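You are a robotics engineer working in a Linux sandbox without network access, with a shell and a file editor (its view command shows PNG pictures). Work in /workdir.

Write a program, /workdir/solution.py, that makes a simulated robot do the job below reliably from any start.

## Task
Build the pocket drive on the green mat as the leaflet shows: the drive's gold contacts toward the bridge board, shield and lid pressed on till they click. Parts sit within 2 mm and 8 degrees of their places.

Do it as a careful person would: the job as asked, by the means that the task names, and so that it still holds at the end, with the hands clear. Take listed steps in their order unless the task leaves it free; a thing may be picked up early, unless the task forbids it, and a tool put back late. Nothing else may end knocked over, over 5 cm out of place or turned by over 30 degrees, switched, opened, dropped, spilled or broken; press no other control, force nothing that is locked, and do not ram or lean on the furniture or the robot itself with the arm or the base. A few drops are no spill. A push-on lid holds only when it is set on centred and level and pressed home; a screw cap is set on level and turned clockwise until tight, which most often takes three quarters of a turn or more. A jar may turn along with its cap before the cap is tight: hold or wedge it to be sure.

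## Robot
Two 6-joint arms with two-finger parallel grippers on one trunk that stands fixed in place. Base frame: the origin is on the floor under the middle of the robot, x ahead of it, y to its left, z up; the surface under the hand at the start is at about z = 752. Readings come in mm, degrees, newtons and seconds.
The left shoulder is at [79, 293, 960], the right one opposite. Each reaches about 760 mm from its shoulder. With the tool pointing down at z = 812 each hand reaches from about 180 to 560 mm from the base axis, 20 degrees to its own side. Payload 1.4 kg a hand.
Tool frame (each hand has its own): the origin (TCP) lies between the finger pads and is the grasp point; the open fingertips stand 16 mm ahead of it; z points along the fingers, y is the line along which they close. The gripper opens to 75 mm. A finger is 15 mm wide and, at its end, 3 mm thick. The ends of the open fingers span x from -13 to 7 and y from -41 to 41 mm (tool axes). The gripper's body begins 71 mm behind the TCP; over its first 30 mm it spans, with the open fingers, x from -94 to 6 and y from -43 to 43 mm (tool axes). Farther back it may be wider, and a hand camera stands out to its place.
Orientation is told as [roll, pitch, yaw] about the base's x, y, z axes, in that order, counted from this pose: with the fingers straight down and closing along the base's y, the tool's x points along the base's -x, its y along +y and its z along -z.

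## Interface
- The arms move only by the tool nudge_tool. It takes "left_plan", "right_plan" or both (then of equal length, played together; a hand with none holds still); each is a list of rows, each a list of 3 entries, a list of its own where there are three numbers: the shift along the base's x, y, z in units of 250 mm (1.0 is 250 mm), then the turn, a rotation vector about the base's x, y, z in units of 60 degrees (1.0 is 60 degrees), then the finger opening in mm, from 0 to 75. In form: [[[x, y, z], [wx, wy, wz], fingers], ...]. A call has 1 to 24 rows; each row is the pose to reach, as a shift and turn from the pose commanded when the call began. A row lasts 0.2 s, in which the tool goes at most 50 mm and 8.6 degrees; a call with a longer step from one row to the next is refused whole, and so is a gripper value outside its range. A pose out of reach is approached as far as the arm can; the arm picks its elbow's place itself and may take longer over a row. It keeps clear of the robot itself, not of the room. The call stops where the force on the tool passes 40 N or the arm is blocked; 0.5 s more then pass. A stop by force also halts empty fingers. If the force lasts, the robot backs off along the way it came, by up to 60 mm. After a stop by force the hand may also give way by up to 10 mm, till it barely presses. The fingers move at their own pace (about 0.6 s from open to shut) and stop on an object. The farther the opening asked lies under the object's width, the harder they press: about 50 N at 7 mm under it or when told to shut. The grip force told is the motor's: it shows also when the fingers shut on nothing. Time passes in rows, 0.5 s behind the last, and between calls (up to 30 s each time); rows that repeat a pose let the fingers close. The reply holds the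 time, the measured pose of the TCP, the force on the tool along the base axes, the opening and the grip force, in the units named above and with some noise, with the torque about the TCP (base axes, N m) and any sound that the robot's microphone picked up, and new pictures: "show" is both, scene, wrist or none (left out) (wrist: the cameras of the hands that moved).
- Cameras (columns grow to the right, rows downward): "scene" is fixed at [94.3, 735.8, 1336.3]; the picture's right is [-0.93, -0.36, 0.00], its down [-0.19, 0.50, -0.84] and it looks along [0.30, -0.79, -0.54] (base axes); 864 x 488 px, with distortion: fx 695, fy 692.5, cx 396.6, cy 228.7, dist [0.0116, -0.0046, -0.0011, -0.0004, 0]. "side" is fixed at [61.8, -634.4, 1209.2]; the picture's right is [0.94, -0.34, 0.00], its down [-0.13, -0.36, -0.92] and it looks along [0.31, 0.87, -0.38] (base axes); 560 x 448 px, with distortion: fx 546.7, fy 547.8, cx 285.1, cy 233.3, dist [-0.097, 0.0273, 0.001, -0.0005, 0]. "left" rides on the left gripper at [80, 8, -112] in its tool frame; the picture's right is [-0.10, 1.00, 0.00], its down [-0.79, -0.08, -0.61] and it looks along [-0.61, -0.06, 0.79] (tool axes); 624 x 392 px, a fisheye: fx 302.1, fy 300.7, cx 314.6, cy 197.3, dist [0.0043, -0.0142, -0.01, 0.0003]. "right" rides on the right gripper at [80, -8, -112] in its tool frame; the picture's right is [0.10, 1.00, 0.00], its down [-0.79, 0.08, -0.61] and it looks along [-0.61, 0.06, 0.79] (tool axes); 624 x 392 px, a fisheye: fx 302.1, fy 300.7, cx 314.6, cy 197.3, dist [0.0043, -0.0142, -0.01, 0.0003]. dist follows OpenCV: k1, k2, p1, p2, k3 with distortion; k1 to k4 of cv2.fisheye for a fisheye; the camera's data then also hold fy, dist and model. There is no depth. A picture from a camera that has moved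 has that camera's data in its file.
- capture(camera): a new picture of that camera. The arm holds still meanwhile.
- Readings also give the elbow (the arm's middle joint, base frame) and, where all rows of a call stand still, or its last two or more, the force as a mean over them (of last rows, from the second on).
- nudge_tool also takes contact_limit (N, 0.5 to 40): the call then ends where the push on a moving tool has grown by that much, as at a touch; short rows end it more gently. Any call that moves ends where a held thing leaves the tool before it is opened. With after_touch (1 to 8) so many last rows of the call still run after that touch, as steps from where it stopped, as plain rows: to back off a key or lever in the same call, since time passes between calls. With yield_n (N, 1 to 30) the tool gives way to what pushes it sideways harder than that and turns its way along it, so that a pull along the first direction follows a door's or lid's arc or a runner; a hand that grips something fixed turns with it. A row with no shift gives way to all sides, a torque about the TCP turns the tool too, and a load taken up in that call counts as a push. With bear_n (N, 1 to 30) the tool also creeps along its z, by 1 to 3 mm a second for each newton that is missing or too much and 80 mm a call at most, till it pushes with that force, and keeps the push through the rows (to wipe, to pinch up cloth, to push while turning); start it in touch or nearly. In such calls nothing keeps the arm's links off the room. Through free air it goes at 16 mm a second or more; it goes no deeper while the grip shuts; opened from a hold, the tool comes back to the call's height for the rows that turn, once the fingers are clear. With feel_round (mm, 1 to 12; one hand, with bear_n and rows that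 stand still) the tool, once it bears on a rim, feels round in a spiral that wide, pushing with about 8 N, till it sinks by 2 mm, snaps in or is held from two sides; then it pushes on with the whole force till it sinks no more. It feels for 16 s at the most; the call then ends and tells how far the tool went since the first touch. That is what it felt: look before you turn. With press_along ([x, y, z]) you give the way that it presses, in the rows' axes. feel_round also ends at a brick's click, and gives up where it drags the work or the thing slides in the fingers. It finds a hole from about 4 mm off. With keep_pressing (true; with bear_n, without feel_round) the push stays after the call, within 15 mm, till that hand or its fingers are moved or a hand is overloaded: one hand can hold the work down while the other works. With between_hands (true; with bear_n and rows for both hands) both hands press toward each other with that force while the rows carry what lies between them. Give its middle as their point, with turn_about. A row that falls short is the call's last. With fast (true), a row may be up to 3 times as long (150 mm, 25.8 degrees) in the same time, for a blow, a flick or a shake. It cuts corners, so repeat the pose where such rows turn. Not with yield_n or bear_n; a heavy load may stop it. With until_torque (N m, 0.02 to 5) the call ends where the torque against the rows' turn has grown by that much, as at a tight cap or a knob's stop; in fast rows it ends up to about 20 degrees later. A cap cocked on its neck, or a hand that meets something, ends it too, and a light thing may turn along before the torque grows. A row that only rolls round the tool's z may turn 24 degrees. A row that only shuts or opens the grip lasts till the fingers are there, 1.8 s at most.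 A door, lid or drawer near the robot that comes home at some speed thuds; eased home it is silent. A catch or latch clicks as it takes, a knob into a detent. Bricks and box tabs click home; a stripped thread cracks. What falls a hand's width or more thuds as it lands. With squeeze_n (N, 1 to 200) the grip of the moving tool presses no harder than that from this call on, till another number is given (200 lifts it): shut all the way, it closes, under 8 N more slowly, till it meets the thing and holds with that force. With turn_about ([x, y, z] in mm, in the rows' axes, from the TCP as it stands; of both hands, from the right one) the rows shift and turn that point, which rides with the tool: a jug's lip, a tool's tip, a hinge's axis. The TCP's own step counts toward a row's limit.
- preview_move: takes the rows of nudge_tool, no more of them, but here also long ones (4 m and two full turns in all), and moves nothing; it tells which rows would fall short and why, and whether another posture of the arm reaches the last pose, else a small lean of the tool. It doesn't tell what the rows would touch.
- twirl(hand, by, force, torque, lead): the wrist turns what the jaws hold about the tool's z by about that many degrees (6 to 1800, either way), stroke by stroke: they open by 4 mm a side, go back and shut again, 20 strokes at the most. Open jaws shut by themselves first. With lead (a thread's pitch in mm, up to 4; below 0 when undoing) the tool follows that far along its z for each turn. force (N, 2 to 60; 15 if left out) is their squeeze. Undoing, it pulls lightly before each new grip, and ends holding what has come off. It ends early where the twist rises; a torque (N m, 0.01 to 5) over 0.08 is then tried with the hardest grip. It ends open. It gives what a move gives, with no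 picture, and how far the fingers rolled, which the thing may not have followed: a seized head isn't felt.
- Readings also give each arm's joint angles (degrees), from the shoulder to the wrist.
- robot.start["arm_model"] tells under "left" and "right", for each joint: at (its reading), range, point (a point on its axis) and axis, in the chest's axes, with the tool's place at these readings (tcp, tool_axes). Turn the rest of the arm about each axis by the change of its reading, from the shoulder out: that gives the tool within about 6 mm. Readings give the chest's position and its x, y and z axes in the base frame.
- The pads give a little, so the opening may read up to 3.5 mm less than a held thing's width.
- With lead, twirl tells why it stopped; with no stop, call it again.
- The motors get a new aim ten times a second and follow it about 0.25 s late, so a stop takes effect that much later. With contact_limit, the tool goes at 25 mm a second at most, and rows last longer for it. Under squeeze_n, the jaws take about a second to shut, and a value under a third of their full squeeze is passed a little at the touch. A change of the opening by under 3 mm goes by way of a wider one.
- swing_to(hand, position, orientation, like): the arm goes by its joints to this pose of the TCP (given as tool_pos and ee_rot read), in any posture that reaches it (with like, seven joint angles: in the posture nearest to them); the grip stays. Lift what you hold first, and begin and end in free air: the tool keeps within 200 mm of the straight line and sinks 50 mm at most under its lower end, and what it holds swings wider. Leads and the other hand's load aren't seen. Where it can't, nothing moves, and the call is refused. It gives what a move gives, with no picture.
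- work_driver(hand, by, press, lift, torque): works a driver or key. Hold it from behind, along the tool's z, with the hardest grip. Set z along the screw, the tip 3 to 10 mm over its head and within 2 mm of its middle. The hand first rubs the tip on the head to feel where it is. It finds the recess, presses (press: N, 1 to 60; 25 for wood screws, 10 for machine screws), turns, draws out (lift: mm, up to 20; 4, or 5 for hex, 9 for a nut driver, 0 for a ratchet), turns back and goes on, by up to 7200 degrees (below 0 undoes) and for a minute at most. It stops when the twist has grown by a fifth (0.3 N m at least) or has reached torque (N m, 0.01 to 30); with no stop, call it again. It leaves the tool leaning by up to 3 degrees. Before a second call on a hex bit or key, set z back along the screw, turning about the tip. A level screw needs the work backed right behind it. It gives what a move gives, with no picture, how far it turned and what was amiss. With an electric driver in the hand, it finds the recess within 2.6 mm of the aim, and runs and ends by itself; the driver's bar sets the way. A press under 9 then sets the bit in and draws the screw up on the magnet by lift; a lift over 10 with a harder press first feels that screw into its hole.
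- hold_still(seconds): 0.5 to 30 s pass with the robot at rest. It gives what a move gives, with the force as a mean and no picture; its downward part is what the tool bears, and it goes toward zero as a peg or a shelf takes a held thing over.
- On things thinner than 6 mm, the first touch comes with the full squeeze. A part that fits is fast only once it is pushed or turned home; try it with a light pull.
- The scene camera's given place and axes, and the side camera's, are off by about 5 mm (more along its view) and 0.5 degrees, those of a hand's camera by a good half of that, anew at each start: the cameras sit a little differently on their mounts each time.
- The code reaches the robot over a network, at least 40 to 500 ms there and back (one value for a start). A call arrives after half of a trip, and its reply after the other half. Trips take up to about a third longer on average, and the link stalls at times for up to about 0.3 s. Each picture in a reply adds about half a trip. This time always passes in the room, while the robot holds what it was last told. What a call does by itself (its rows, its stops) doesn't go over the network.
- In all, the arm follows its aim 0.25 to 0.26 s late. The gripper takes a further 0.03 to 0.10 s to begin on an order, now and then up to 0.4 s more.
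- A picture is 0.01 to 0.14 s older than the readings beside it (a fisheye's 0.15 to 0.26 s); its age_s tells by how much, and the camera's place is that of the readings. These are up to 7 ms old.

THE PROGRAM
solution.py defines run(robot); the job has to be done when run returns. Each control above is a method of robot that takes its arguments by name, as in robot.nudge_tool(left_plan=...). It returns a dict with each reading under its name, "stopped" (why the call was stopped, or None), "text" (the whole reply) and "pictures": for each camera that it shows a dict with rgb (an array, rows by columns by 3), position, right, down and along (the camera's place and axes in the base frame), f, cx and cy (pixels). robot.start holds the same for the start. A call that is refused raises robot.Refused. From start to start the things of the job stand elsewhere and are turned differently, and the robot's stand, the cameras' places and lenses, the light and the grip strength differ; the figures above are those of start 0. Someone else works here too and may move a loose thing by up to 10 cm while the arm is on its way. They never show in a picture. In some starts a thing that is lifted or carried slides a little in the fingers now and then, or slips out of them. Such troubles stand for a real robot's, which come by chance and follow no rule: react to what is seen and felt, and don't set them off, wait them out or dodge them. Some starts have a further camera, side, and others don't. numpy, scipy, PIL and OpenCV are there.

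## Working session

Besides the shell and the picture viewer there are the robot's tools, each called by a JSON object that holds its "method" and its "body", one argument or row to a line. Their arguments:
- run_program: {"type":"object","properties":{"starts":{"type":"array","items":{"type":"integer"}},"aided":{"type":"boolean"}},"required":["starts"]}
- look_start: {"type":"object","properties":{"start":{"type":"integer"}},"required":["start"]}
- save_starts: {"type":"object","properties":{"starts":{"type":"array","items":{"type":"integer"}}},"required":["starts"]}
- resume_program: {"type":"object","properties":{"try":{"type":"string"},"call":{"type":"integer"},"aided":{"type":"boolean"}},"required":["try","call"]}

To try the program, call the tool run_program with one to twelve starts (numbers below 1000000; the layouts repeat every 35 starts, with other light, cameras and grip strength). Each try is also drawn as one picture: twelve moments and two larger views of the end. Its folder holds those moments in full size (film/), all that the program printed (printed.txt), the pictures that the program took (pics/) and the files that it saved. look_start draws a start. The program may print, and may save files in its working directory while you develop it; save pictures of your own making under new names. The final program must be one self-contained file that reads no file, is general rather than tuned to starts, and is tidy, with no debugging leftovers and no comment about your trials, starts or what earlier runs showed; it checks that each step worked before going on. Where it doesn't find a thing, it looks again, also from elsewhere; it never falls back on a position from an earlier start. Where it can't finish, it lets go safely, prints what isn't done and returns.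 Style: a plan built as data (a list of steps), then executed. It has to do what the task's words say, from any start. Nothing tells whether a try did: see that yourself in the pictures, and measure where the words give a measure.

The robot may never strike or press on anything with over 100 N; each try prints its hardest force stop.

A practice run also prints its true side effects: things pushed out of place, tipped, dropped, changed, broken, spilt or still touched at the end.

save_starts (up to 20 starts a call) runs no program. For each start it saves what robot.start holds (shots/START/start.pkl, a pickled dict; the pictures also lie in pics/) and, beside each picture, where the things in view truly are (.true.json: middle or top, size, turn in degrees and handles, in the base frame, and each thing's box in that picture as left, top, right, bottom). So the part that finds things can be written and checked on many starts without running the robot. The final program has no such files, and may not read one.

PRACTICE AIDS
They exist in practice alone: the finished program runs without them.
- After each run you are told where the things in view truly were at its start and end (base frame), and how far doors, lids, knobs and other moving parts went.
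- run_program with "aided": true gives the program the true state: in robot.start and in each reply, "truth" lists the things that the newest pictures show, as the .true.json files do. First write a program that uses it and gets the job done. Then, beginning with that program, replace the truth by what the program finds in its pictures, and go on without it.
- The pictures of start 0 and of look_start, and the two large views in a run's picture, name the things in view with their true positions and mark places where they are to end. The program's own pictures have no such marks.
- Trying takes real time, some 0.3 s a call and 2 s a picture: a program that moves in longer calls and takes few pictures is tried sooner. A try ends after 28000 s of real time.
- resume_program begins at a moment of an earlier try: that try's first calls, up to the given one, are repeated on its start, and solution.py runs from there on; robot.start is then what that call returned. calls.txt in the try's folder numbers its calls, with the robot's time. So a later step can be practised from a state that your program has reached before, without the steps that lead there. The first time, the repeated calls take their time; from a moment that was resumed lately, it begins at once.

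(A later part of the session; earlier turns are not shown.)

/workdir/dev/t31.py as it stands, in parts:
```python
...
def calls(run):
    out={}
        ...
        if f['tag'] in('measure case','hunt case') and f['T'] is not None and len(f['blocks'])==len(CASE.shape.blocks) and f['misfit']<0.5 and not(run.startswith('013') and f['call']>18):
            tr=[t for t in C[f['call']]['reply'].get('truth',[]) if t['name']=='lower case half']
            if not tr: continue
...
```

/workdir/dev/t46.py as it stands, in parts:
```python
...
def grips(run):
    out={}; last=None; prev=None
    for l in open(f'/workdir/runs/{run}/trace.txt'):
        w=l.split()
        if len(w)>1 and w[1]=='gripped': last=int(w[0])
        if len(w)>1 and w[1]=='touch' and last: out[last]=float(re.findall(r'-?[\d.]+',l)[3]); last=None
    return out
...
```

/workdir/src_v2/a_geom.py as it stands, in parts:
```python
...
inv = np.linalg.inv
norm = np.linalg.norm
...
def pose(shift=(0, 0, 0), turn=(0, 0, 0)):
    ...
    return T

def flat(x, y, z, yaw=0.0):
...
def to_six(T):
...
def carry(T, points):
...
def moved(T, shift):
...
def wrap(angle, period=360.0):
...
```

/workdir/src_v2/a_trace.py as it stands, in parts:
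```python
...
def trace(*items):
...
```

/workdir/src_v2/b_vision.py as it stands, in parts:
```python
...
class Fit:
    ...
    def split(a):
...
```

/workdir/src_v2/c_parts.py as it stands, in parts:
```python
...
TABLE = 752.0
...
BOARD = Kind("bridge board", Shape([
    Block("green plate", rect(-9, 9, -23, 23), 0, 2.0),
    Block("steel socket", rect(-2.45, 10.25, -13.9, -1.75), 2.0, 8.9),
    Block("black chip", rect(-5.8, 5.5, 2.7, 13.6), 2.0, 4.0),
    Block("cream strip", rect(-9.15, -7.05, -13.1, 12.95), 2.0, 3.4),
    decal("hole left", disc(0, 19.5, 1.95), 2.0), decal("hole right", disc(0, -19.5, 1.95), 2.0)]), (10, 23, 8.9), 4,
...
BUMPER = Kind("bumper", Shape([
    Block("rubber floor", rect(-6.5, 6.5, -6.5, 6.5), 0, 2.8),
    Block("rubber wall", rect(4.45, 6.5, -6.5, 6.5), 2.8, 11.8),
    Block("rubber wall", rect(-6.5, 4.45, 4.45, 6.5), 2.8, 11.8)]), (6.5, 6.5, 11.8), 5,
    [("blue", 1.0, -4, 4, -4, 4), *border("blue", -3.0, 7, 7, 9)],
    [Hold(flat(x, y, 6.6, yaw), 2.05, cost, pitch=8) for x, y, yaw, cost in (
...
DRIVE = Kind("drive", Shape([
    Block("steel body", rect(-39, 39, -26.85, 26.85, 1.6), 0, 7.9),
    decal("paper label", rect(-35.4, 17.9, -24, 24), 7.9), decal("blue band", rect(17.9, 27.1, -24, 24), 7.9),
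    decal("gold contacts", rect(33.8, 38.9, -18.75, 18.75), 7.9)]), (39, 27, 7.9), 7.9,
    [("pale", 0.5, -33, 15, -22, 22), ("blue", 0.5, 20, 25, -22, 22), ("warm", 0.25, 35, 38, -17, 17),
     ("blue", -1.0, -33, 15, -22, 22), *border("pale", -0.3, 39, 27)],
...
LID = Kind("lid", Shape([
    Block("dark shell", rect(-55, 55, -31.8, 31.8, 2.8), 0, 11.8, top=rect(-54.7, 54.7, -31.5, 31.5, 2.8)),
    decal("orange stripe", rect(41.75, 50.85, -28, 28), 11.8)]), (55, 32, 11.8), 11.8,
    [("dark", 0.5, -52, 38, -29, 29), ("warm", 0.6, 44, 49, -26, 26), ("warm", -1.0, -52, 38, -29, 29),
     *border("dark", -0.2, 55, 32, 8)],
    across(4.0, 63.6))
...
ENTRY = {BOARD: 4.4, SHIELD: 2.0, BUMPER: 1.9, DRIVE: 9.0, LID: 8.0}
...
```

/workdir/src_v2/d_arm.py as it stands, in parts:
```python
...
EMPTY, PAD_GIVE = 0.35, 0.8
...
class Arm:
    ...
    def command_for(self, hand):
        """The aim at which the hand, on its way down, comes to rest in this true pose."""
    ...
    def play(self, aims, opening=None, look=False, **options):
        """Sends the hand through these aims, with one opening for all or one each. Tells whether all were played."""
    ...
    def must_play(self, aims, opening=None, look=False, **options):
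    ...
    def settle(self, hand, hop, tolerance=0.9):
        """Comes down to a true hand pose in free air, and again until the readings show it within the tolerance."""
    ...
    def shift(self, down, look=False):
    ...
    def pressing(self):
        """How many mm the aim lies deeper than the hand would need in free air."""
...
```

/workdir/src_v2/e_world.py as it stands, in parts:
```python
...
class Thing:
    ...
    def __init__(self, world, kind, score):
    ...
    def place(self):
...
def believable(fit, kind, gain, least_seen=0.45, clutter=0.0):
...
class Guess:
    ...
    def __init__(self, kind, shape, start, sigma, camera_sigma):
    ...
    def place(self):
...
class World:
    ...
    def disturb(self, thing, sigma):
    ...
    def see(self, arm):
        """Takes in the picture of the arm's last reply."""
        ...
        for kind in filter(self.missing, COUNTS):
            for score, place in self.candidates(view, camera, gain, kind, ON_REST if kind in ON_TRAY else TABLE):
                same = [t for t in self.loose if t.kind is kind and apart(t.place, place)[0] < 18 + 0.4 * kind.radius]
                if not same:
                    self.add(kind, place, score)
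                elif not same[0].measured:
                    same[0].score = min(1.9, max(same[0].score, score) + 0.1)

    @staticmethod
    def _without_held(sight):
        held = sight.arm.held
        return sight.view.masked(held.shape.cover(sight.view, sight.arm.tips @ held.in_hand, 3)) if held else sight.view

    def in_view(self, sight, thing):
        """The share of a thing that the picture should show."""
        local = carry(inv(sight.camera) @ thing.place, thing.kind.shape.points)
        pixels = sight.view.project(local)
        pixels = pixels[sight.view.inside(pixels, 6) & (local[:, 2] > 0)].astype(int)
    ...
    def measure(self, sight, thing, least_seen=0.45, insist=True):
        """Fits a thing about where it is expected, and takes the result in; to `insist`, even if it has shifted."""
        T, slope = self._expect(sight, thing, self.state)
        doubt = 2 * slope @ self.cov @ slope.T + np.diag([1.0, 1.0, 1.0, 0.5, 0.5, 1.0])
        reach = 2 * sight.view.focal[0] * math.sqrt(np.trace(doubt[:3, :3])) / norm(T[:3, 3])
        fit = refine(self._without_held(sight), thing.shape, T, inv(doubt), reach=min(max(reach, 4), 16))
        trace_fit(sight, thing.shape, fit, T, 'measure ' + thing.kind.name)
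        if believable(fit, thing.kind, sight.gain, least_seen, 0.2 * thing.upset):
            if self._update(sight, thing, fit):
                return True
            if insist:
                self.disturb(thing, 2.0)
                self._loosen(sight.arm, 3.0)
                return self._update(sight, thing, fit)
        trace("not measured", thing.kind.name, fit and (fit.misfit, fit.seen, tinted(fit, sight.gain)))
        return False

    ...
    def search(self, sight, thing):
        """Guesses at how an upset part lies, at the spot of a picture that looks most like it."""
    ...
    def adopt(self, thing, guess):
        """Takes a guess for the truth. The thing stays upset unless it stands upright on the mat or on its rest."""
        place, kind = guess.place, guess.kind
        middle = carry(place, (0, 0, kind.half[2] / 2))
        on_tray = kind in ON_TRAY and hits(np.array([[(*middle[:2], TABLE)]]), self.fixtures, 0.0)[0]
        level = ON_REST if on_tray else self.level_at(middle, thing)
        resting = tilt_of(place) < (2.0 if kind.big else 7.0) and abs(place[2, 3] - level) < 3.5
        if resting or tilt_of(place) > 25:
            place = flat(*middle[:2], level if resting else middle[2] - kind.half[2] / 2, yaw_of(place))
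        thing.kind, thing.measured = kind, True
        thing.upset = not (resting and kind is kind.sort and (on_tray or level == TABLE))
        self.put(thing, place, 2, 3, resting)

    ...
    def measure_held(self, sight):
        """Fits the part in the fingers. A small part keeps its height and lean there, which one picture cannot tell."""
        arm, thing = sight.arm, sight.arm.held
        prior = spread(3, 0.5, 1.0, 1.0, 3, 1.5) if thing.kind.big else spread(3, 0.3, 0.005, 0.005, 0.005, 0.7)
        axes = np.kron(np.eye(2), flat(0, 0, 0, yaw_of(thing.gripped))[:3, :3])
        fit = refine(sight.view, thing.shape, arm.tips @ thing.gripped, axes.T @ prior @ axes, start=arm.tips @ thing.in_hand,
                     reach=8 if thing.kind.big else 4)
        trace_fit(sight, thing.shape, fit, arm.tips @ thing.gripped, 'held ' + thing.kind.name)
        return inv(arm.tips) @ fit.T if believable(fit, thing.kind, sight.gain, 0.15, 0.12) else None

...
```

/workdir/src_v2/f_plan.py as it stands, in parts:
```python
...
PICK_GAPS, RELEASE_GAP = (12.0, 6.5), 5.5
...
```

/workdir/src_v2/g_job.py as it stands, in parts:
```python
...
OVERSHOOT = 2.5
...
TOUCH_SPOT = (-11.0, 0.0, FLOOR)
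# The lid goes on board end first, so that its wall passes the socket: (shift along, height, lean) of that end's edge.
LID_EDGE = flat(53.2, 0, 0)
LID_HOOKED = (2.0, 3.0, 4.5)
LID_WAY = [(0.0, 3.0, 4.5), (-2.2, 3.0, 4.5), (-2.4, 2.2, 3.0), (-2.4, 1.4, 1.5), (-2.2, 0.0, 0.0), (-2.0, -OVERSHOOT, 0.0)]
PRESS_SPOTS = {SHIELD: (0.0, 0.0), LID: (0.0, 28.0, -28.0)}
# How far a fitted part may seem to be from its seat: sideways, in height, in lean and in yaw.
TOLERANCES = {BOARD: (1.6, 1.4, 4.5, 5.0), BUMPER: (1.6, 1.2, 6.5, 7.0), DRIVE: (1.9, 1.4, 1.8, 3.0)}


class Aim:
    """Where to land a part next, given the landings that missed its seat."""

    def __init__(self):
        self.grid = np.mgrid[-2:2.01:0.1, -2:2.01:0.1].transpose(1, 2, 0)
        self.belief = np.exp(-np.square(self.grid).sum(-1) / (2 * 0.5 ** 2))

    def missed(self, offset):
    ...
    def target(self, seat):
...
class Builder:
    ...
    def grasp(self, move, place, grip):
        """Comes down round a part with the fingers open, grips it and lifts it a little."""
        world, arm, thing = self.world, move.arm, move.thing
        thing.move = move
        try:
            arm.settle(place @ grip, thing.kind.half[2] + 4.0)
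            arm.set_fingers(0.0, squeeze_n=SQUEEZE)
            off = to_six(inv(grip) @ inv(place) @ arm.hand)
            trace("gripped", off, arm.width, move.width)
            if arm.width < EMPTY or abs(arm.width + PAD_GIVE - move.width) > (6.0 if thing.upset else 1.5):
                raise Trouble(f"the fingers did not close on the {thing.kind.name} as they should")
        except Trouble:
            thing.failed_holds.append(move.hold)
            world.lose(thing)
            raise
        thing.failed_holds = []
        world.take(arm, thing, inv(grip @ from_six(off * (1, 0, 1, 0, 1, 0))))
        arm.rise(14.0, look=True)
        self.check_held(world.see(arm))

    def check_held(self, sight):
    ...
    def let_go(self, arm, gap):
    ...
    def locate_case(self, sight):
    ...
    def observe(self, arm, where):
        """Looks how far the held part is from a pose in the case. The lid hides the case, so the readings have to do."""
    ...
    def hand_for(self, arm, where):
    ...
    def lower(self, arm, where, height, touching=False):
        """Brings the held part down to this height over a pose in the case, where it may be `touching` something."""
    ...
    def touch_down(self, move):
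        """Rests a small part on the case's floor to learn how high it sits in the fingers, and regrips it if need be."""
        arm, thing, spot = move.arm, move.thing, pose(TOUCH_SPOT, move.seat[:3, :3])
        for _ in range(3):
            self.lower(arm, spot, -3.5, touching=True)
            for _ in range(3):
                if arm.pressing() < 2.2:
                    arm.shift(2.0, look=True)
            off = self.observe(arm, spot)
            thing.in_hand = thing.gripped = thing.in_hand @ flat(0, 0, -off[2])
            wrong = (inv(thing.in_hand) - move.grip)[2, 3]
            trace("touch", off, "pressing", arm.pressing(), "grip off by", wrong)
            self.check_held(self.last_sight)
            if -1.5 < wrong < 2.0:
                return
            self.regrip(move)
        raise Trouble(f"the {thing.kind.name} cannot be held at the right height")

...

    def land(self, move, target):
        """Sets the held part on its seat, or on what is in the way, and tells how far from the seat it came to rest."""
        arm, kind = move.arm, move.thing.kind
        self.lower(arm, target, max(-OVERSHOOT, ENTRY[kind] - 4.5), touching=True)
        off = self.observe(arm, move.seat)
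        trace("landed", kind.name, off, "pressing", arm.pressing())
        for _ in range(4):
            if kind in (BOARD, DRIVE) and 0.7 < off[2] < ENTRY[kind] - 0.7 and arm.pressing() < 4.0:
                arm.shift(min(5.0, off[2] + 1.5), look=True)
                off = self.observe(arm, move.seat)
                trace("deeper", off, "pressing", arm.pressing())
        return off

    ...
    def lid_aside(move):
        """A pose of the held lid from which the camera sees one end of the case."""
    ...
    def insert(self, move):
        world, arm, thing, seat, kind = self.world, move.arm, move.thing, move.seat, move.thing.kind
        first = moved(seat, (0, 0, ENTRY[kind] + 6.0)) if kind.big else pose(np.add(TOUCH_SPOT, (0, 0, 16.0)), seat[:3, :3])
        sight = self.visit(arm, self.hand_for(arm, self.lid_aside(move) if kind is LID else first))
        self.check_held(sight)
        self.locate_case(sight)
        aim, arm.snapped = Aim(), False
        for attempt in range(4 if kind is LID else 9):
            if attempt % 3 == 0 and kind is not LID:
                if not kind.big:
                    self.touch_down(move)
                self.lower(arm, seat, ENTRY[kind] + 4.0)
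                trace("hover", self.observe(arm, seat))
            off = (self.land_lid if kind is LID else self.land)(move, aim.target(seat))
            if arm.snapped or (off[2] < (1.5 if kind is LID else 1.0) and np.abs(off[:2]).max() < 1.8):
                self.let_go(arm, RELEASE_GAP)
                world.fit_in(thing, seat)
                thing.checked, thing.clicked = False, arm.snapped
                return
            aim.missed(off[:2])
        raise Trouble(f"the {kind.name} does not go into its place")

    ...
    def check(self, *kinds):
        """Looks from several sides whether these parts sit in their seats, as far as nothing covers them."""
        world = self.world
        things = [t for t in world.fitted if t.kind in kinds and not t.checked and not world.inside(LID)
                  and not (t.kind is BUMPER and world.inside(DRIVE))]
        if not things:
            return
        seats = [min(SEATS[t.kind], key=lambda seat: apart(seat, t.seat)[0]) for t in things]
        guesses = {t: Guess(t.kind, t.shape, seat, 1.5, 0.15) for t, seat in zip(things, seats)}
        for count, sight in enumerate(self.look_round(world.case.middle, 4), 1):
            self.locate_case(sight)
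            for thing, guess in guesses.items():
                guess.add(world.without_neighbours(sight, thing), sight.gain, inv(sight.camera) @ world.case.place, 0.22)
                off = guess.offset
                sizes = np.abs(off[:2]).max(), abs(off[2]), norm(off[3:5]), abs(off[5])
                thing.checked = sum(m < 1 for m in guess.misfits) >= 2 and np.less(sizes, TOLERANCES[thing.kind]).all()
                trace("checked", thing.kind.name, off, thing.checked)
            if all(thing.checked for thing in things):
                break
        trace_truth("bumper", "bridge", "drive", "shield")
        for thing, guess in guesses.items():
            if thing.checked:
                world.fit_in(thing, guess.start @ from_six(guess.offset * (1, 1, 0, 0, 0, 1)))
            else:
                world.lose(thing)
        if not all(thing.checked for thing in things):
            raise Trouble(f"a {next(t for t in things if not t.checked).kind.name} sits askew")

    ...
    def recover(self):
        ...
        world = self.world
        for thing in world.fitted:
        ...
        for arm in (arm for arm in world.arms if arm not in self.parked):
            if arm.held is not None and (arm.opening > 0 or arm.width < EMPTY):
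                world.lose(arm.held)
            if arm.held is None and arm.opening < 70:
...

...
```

```bash
cd /workdir && python - <<'E'
s=open('src/g_job.py').read()
def rep(a,b,cnt=1):
    global s
    assert s.count(a)>=1,a
    s=s.replace(a,b) if cnt==0 else s.replace(a,b,cnt)
rep('''# The lid goes on board end first, so that its wall passes the socket: (shift along, height, lean) of that end's edge.
LID_EDGE = flat(53.2, 0, 0)
LID_HOOKED = (2.0, 3.0, 4.5)
LID_WAY = [(0.0, 3.0, 4.5), (-2.2, 3.0, 4.5), (-2.4, 2.2, 3.0), (-2.4, 1.4, 1.5), (-2.2, 0.0, 0.0), (-2.0, -OVERSHOOT, 0.0)]
''','''SAG_ON_GRIP = 0.7
# The lid and the drive go in one end first. Their ways, as (shift outward, height, lean) of that end's edge:
LID_HOOKED = (2.0, 3.0, 4.5)
LID_WAY = [(0.0, 3.0, 4.5), (-2.2, 3.0, 4.5), (-2.4, 2.2, 3.0), (-2.4, 1.4, 1.5), (-2.2, 0.0, 0.0), (-2.0, -OVERSHOOT, 0.0)]
DRIVE_HOVER, DRIVE_HOOKED = (-2.3, 12.0, 4.5), (-2.3, 5.5, 4.5)
DRIVE_WAY_IN = [(-0.3, 5.5, 4.5), (1.6, 5.5, 4.5), (1.6, 5.0, 4.5), (1.4, 2.5, 4.5), (1.2, 0.0, 4.5)]
DRIVE_WAY_DOWN = [(0.8, -0.5, 3.0), (0.5, -1.0, 1.5), (0.3, -1.5, 0.0), (0.3, -OVERSHOOT, 0.0)]
''')
rep('''# How far a fitted part may seem to be from its seat: sideways, in height, in lean and in yaw.
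TOLERANCES = {BOARD: (1.6, 1.4, 4.5, 5.0), BUMPER: (1.6, 1.2, 6.5, 7.0), DRIVE: (1.9, 1.4, 1.8, 3.0)}
''','''# How far a fitted part may seem to be from its seat: sideways, upward at its highest corner, and in yaw.
TOLERANCES = {BOARD: (1.7, 2.6, 5.0), BUMPER: (1.7, 1.9, 7.0), DRIVE: (2.0, 3.5, 3.0)}


def end_first(seat, edge, step):
    """A part's pose near its seat, with the end at x = `edge` lower than the other."""
    (shift, height, lean), way = step, np.sign(edge)
    return seat @ pose((edge + shift * way, 0, height), (0, lean * way, 0)) @ flat(-edge, 0, 0)


def height_at(off, x):
    """How high a part that is so far off its seat stands at x along it."""
    return off[2] - x * math.radians(off[4])
''')
rep('''    def __init__(self):
        self.grid = np.mgrid[-2:2.01:0.1, -2:2.01:0.1].transpose(1, 2, 0)
        self.belief = np.exp(-np.square(self.grid).sum(-1) / (2 * 0.5 ** 2))
''','''    def __init__(self, sigmas):
        self.grid = np.mgrid[-2:2.01:0.1, -2:2.01:0.1].transpose(1, 2, 0)
        self.belief = np.exp(-np.square(self.grid / sigmas).sum(-1) / 2)
''')
rep("arm.settle(place @ grip, thing.kind.half[2] + 4.0)","arm.settle(moved(place @ grip, (0, 0, SAG_ON_GRIP)), thing.kind.half[2] + 4.0)")
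rep("if -1.5 < wrong < 2.0:","if -2.3 < wrong < 2.0:")
a=s.index("    def land(self, move, target):"); b=s.index("    @staticmethod\n    def lid_aside")
s=s[:a]+'''    def follow(self, move, poses):
        """Takes the held part through these poses in the case, and tells how far from its seat it is then."""
        move.arm.must_play([move.arm.command_for(self.hand_for(move.arm, where)) for where in poses], look=True)
        return self.observe(move.arm, move.seat)

    def land(self, move, target):
        """Sets a small part on its seat, or on what is in the way, and tells how far from the seat it came to rest."""
        arm, kind = move.arm, move.thing.kind
        self.lower(arm, target, max(-OVERSHOOT, ENTRY[kind] - 4.5), touching=True)
        off = self.observe(arm, move.seat)
        trace("landed", kind.name, off, "pressing", arm.pressing())
        for _ in range(4):
            if kind is BOARD and 0.7 < off[2] < ENTRY[kind] - 0.7 and arm.pressing() < 4.0:
                arm.shift(off[2] + 1.5, look=True)
                off = self.observe(arm, move.seat)
                trace("deeper", off, "pressing", arm.pressing())
        return off

    def land_drive(self, move, target):
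        """Lowers one end of the drive between its bumpers, slides it against them and lays the other end down."""
        arm = move.arm
        edge = DRIVE.half[0] * (1 if to_six(move.grip @ move.thing.in_hand)[4] > -2.0 else -1)
        hover = end_first(target, edge, DRIVE_HOVER)
        for attempt in range(6):
            self.lower(arm, hover, 0.0)
            off = self.observe(arm, hover)
            trace("drive hover", edge, off)
            if (np.abs(off[:2]) < np.multiply((1.2, 0.4), 1 + attempt / 5)).all():
                break
        arm.shift(DRIVE_HOVER[1] + off[2] - DRIVE_HOOKED[1], look=True)
        off = self.observe(arm, move.seat)
        trace("hooked", off, height_at(off, edge), "pressing", arm.pressing())
        if height_at(off, edge) < ENTRY[DRIVE] - 1.5:
            off = self.follow(move, [end_first(target, edge, step) for step in DRIVE_WAY_IN])
            trace("slid in", off, height_at(off, edge), height_at(off, -edge), "pressing", arm.pressing())
            if height_at(off, -edge) < ENTRY[DRIVE] - 1.0:
                off = self.follow(move, [end_first(target, edge, step) for step in DRIVE_WAY_DOWN])
                trace("laid", off, "pressing", arm.pressing())
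        return np.r_[0.0, off[1], max(height_at(off, edge), height_at(off, -edge)) - 2.0]

    def land_lid(self, move, target):
        """Hooks the lid over the board end, so that it passes the socket, draws it against the posts and lays it down."""
        arm, edge = move.arm, LID.half[0] - 1.8
        hooked = end_first(target, edge, LID_HOOKED)
        self.lower(arm, self.lid_aside(move), 0.0)
        self.check_held(sight := self.world.see(arm))
        self.locate_case(sight)
        self.lower(arm, hooked, 7.0)
        trace("lid hover", self.observe(arm, hooked))
        self.lower(arm, hooked, 0.0, touching=True)
        first = off = self.observe(arm, move.seat)
        trace("hooked", off, height_at(off, edge), "pressing", arm.pressing())
        if height_at(off, edge) < LID_HOOKED[1] + 1.8:
            off = self.follow(move, [end_first(target, edge, step) for step in LID_WAY])
            trace("laid", off, "pressing", arm.pressing())
        self.world.disturb(self.world.case, 2.0)
        return np.r_[0.0, first[1], off[2] + 0.5 * abs(off[4]) - 0.5]

'''+s[b:]
a=s.index("        aim, arm.snapped = Aim(), False"); b=s.index("                self.let_go(arm, RELEASE_GAP)")
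s=s[:a]+'''        aim, arm.snapped = Aim((0.01 if kind.big else 0.5, 0.5)), False
        land = {LID: self.land_lid, DRIVE: self.land_drive}.get(kind, self.land)
        for attempt in range(5 if kind.big else 9):
            if attempt % 3 == 0 and not kind.big:
                self.touch_down(move)
                self.lower(arm, seat, ENTRY[kind] + 4.0)
                trace("hover", self.observe(arm, seat))
            off = land(move, aim.target(seat))
            if arm.snapped or (off[2] < 1.0 and np.abs(off[:2]).max() < 1.8):
'''+s[b:]
rep('''                sizes = np.abs(off[:2]).max(), abs(off[2]), norm(off[3:5]), abs(off[5])
''','''                sizes = np.abs(off[:2]).max(), off[2] + np.radians(np.abs(off[3:5])) @ thing.kind.half[1::-1], abs(off[5])
''')
rep('''trace("checked", thing.kind.name, off, thing.checked)''','''trace("checked", thing.kind.name, off, sizes[1], thing.checked)''')
rep('''            if arm.held is not None and (arm.opening > 0 or arm.width < EMPTY):
''','''            if arm.held is not None and arm.opening == 0:
                arm.play([arm.aim] * 5)
            if arm.held is not None and (arm.opening > 0 or arm.width < EMPTY):
''')
open('src/g_job.py','w').write(s)

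s=open('src/e_world.py').read()
rep("believable(fit, thing.kind, sight.gain, 0.15, 0.12)","believable(fit, thing.kind, sight.gain, 0.07, 0.12)")
rep("if believable(fit, thing.kind, sight.gain, least_seen, 0.2 * thing.upset):","if believable(fit, thing.kind, sight.gain, least_seen, 0.2 if thing.upset else 0.1 * (sight.arm.held is not None)):")
rep("and abs(place[2, 3] - level) < 3.5","and place[2, 3] < level + 3.5")
rep('''        thing.kind, thing.measured = kind, True
''','''        place[2, 3] = max(place[2, 3], TABLE)
        thing.kind, thing.measured = kind, True
''')
open('src/e_world.py','w').write(s)
E
./build.sh
cat > dev/sum.py <<'E'
"""sum.py RUN... : short account of runs: troubles, landings of big parts, and the last truth in the case frame"""
import sys,re,glob,os
from t31 import *
for run in sys.argv[1:]:
  for d in sorted(glob.glob(f'/workdir/runs/{run}*')):
    run=os.path.basename(d); print('==',run)
    for l in open(d+'/trace.txt'):
        if re.search(os.environ.get('P','TROUBLE|drive hover|hooked|slid in|laid|checked drive'),l): print('  ',re.sub(r' +',' ',l.strip()).replace('[ ','[')[:int(os.environ.get('W',130))])
    last={}
    for n,c in calls(run).items():
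        tr=c['reply'].get('truth') or []
        if any(t['name']=='lower case half' for t in tr): last=tr
    if last and not os.environ.get('Q'):
        case=next(t for t in last if t['name']=='lower case half'); out=[]
        for t in last:
            if t is not case and math.dist(t['centre'][:2],case['centre'][:2])<62:
                q=carry(inv(flat(*case['centre'],case['yaw'])),t['centre']); out.append(f"{t['name'].split()[-1][:3]} {q[0]:.0f},{q[1]:.0f},{t['centre'][2]-752:.0f} y{wrap(t['yaw']-case['yaw']):.0f} t{t['tilt']}")
        print('   end:',' | '.join(out))
E
cd dev; P=xxx python sum.py 020
```

```text
2355 solution.py
== 020_start2
   end: bum 24,24,9 y0 t0 | bum -46,-23,9 y-180 t0 | bum -46,23,9 y90 t0 | bum 24,-24,9 y-90 t0 | boa 44,1,9 y0 t0 | dri -10,-0,10 y0 t0 | shi 43,9,9 y0 t0 | lid 0,0,12 y0 t0
== 020_start4
   end: bum -47,-23,9 y-180 t0 | bum 25,-24,9 y-91 t0 | bum -45,23,9 y90 t0 | bum 25,23,9 y0 t0 | boa 43,-1,9 y0 t0 | dri -11,1,10 y0 t0 | shi 43,7,9 y0 t0 | lid 0,-0,12 y-1 t0
== 020_start5
   end: bum -46,23,9 y89 t0 | bum 24,23,9 y0 t0 | bum 24,-24,9 y-91 t0 | bum -46,-22,9 y178 t0 | boa 43,-0,9 y0 t0 | dri -11,-1,10 y-1 t0 | shi 43,7,9 y0 t0 | lid 0,0,12 y-1 t0
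== 020_start7
   end: bum -47,23,9 y90 t0 | bum 25,-23,9 y-90 t0 | bum -46,-23,9 y-180 t0 | bum 25,24,9 y0 t0 | boa 43,-1,9 y-1 t0 | dri -10,0,10 y0 t0 | shi 43,8,9 y-2 t0 | lid 0,-0,12 y0 t0
```

{"method": "run_program", "body": {
  "starts": [8,9,17,19],
  "aided": true
}}

```text
start 8: the program ran to its end; ended at 1232 s after 387 calls; force stops 0; side effects: none; picture: runs/021_start8/film.png
truly, at the start (base frame, mm): lower case half middle [381.0, 95.0, 758.0], turned -93.0 degrees; blue corner bumper middle [517.0, -119.0, 758.0], turned -127.0 degrees; blue corner bumper middle [485.0, -42.0, 758.0], turned -162.0 degrees; blue corner bumper middle [503.0, -194.0, 758.0], turned 21.0 degrees; blue corner bumper middle [384.0, -29.0, 758.0], turned -141.0 degrees; green bridge board middle [519.0, 70.0, 770.0], turned -101.0 degrees; small bare drive middle [587.0, 57.0, 770.0], turned -101.0 degrees; brass chip shield middle [470.0, 81.0, 769.0], turned -101.0 degrees; ribbed case lid middle [601.0, -88.0, 758.0], turned -70.0 degrees; head stack middle [425.0, 273.0, 773.0], turned -90.0 degrees; parts board middle [425.0, 320.0, 764.0], turned -90.0 degrees; blue magnet yoke middle [425.0, 336.0, 769.0], turned -90.0 degrees; parts board middle [538.0, 67.0, 761.0], turned -101.0 degrees; silver magnet yoke middle [425.0, 378.0, 771.0], turned -90.0 degrees; donor board middle [415.0, -385.0, 770.0], turned -90.0 degrees; board rest middle [415.0, -385.0, 759.0], turned -90.0 degrees
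truly, at the end (base frame, mm): lower case half middle [381.0, 100.0, 758.0], turned -95.0 degrees; blue corner bumper middle [362.0, 148.0, 761.0], turned 85.0 degrees; blue corner bumper middle [355.0, 78.0, 761.0], turned 175.0 degrees; blue corner bumper middle [408.0, 144.0, 761.0], turned -5.0 degrees; blue corner bumper middle [401.0, 74.0, 761.0], turned -95.0 degrees; green bridge board middle [376.0, 58.0, 761.0], turned -95.0 degrees; small bare drive middle [382.0, 112.0, 762.0], turned -95.0 degrees; brass chip shield middle [384.0, 58.0, 761.0], turned 175.0 degrees; ribbed case lid middle [380.0, 100.0, 765.0], turned -95.0 degrees; donor board middle [415.0, -385.0, 770.0], turned -90.0 degrees; silver magnet yoke middle [425.0, 378.0, 771.0], turned -90.0 degrees; blue magnet yoke middle [425.0, 336.0, 769.0], turned -90.0 degrees; board rest middle [415.0, -385.0, 759.0], turned -90.0 degrees; parts board middle [425.0, 320.0, 764.0], turned -90.0 degrees; head stack middle [425.0, 273.0, 773.0], turned -90.0 degrees; white air filter middle [400.0, 500.0, 760.0], turned -100.0 degrees
bumper 2 into its pocket: the right arm stopped: out of reach
bumper 3 into its pocket: the right arm stopped: out of reach
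bumper 3 into its pocket: the right arm stopped: out of reach
drive between the bumpers, contacts toward the board: the drive does not go into its place
drive between the bumpers, contacts toward the board: the drive does not go into its place
The pocket drive is built.

start 9: the program ran to its end; ended at 503 s after 180 calls; force stops 0; side effects: none; picture: runs/021_start9/film.png
truly, at the start (base frame, mm): lower case half middle [577.0, -9.0, 758.0], turned -15.0 degrees; blue corner bumper middle [614.0, 70.0, 758.0], turned -178.0 degrees; blue corner bumper middle [423.0, -48.0, 758.0], turned 81.0 degrees; blue corner bumper middle [343.0, 65.0, 758.0], turned 127.0 degrees; blue corner bumper middle [346.0, -21.0, 758.0], turned -118.0 degrees; green bridge board middle [451.0, 187.0, 770.0], turned -89.0 degrees; small bare drive middle [521.0, 189.0, 770.0], turned -89.0 degrees; brass chip shield middle [401.0, 187.0, 769.0], turned -89.0 degrees; ribbed case lid middle [582.0, -159.0, 758.0], turned -117.0 degrees; donor board middle [415.0, -285.0, 770.0], turned -90.0 degrees; board rest middle [415.0, -285.0, 759.0], turned -90.0 degrees; parts board middle [471.0, 188.0, 761.0], turned -89.0 degrees; brass thumb screw middle [390.0, -430.0, 773.0], turned -90.0 degrees; screw rest middle [390.0, -430.0, 759.0], turned -90.0 degrees; head stack middle [425.0, 373.0, 773.0], turned -90.0 degrees; burnt board middle [600.0, -280.0, 756.0], turned -90.0 degrees
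truly, at the end (base frame, mm): lower case half middle [444.0, 41.0, 758.0], turned -120.0 degrees; blue corner bumper middle [447.0, 92.0, 761.0], turned 60.0 degrees; blue corner bumper middle [412.0, 31.0, 761.0], turned 150.0 degrees; blue corner bumper middle [487.0, 69.0, 761.0], turned -29.0 degrees; blue corner bumper middle [451.0, 8.0, 761.0], turned -120.0 degrees; green bridge board middle [422.0, 3.0, 761.0], turned -120.0 degrees; small bare drive middle [449.0, 50.0, 762.0], turned -120.0 degrees; brass chip shield middle [429.0, 0.0, 761.0], turned -121.0 degrees; ribbed case lid middle [444.0, 41.0, 764.0], turned -120.0 degrees; brass thumb screw middle [390.0, -430.0, 773.0], turned -90.0 degrees; head stack middle [425.0, 373.0, 773.0], turned -90.0 degrees; screw rest middle [390.0, -430.0, 759.0], turned -90.0 degrees; blue magnet yoke middle [425.0, 436.0, 769.0], turned -90.0 degrees; donor board middle [415.0, -285.0, 770.0], turned -90.0 degrees; parts board middle [425.0, 420.0, 764.0], turned -90.0 degrees; silver magnet yoke middle [425.0, 478.0, 771.0], turned -90.0 degrees
The pocket drive is built.

start 17: the program ran to its end; ended at 488 s after 174 calls; force stops 0; side effects: none; picture: runs/021_start17/film.png
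truly, at the start (base frame, mm): lower case half middle [586.0, -15.0, 758.0], turned 100.0 degrees; blue corner bumper middle [367.0, 194.0, 758.0], turned 72.0 degrees; blue corner bumper middle [511.0, -73.0, 758.0], turned 24.0 degrees; blue corner bumper middle [431.0, 187.0, 758.0], turned -129.0 degrees; blue corner bumper middle [428.0, 65.0, 758.0], turned 83.0 degrees; green bridge board middle [538.0, 132.0, 770.0], turned -90.0 degrees; small bare drive middle [608.0, 132.0, 770.0], turned -90.0 degrees; brass chip shield middle [488.0, 133.0, 769.0], turned -90.0 degrees; ribbed case lid middle [433.0, -111.0, 758.0], turned -87.0 degrees; head stack middle [425.0, 323.0, 773.0], turned -90.0 degrees; parts board middle [425.0, 370.0, 764.0], turned -90.0 degrees; blue magnet yoke middle [425.0, 386.0, 769.0], turned -90.0 degrees; parts board middle [558.0, 133.0, 761.0], turned -90.0 degrees; silver magnet yoke middle [425.0, 428.0, 771.0], turned -90.0 degrees; donor board middle [415.0, -335.0, 770.0], turned -90.0 degrees; board rest middle [415.0, -335.0, 759.0], turned -90.0 degrees
truly, at the end (base frame, mm): lower case half middle [397.0, 6.0, 758.0], turned 180.0 degrees; blue corner bumper middle [443.0, 29.0, 761.0], turned 0.0 degrees; blue corner bumper middle [443.0, -17.0, 761.0], turned -90.0 degrees; blue corner bumper middle [373.0, 29.0, 761.0], turned 90.0 degrees; blue corner bumper middle [373.0, -17.0, 761.0], turned -180.0 degrees; green bridge board middle [354.0, 5.0, 761.0], turned 180.0 degrees; small bare drive middle [408.0, 5.0, 762.0], turned 180.0 degrees; brass chip shield middle [355.0, -3.0, 761.0], turned 180.0 degrees; ribbed case lid middle [397.0, 6.0, 764.0], turned 180.0 degrees; donor board middle [415.0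, -335.0, 770.0], turned -90.0 degrees; brass thumb screw middle [390.0, -480.0, 773.0], turned -90.0 degrees; blue magnet yoke middle [425.0, 386.0, 769.0], turned -90.0 degrees; head stack middle [425.0, 323.0, 773.0], turned -90.0 degrees; silver magnet yoke middle [425.0, 428.0, 771.0], turned -90.0 degrees; board rest middle [415.0, -335.0, 759.0], turned -90.0 degrees; parts board middle [425.0, 370.0, 764.0], turned -90.0 degrees
The pocket drive is built.

start 19: the program ran to its end; ended at 3083 s after 566 calls; force stops 0; side effects: none; picture: runs/021_start19/film.png
truly, at the start (base frame, mm): lower case half middle [386.0, -25.0, 758.0], turned 116.0 degrees; blue corner bumper middle [673.0, 206.0, 758.0], turned -128.0 degrees; blue corner bumper middle [434.0, 240.0, 758.0], turned -102.0 degrees; blue corner bumper middle [349.0, 66.0, 758.0], turned -12.0 degrees; blue corner bumper middle [478.0, -63.0, 758.0], turned 146.0 degrees; green bridge board middle [463.0, 136.0, 770.0], turned -77.0 degrees; small bare drive middle [531.0, 152.0, 770.0], turned -77.0 degrees; brass chip shield middle [414.0, 126.0, 769.0], turned -77.0 degrees; ribbed case lid middle [555.0, -34.0, 758.0], turned -106.0 degrees; head stack middle [425.0, 323.0, 773.0], turned -90.0 degrees; parts board middle [482.0, 141.0, 761.0], turned -77.0 degrees; parts board middle [425.0, 370.0, 764.0], turned -90.0 degrees; blue magnet yoke middle [425.0, 386.0, 769.0], turned -90.0 degrees; silver magnet yoke middle [425.0, 428.0, 771.0], turned -90.0 degrees; donor board middle [415.0, -335.0, 770.0], turned -90.0 degrees; board rest middle [415.0, -335.0, 759.0], turned -90.0 degrees
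truly, at the end (base frame, mm): lower case half middle [386.0, -25.0, 758.0], turned 116.0 degrees; blue corner bumper middle [673.0, 206.0, 758.0], turned -128.0 degrees; blue corner bumper middle [434.0, 240.0, 758.0], turned -102.0 degrees; blue corner bumper middle [398.0, 57.0, 758.0], turned -23.0 degrees; blue corner bumper middle [478.0, -63.0, 758.0], turned 146.0 degrees; green bridge board middle [463.0, 136.0, 770.0], turned -77.0 degrees; small bare drive middle [531.0, 152.0, 770.0], turned -77.0 degrees; brass chip shield middle [414.0, 126.0, 769.0], turned -77.0 degrees; ribbed case lid middle [555.0, -34.0, 758.0], turned -106.0 degrees; donor board middle [415.0, -335.0, 770.0], turned -90.0 degrees; brass thumb screw middle [390.0, -480.0, 773.0], turned -90.0 degrees; blue magnet yoke middle [425.0, 386.0, 769.0], turned -90.0 degrees; head stack middle [425.0, 323.0, 773.0], turned -90.0 degrees; silver magnet yoke middle [425.0, 428.0, 771.0], turned -90.0 degrees; board rest middle [415.0, -335.0, 759.0], turned -90.0 degrees; parts board middle [425.0, 370.0, 764.0], turned -90.0 degrees
stand up parts that fell or sit askew: the bumper was not found
stand up parts that fell or sit askew: the bumper was not found
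stand up parts that fell or sit askew: the bumper was not found
stand up parts that fell or sit askew: the bumper was not found
stand up parts that fell or sit askew: the bumper was not found
stand up parts that fell or sit askew: the bumper was not found
stand up parts that fell or sit askew: the bumper was not found
stand up parts that fell or sit askew: the bumper was not found
stand up parts that fell or sit askew: the bumper was not found
stand up parts that fell or sit askew: the bumper was not found
stand up parts that fell or sit askew: the bumper was not found
stand up parts that fell or sit askew: the bumper was not found
stand up parts that fell or sit askew: the bumper was not found
stand up parts that fell or sit askew: the bumper was not found
stand up parts that fell or sit askew: the bumper was not found
stand up parts that fell or sit askew: the bumper was not found
Not done: stand up parts that fell or sit askew; bring the case within reach; bridge board onto its pins; check the bridge board; shield over the chip; press the shield till it clicks; bumper 1 into its pocket; bumper 2 into its pocket; bumper 3 into its pocket; bumper 4 into its pocket; check the bumpers; drive between the bumpers, contacts toward the board; check the drive; lid on; press the lid till it clicks
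```

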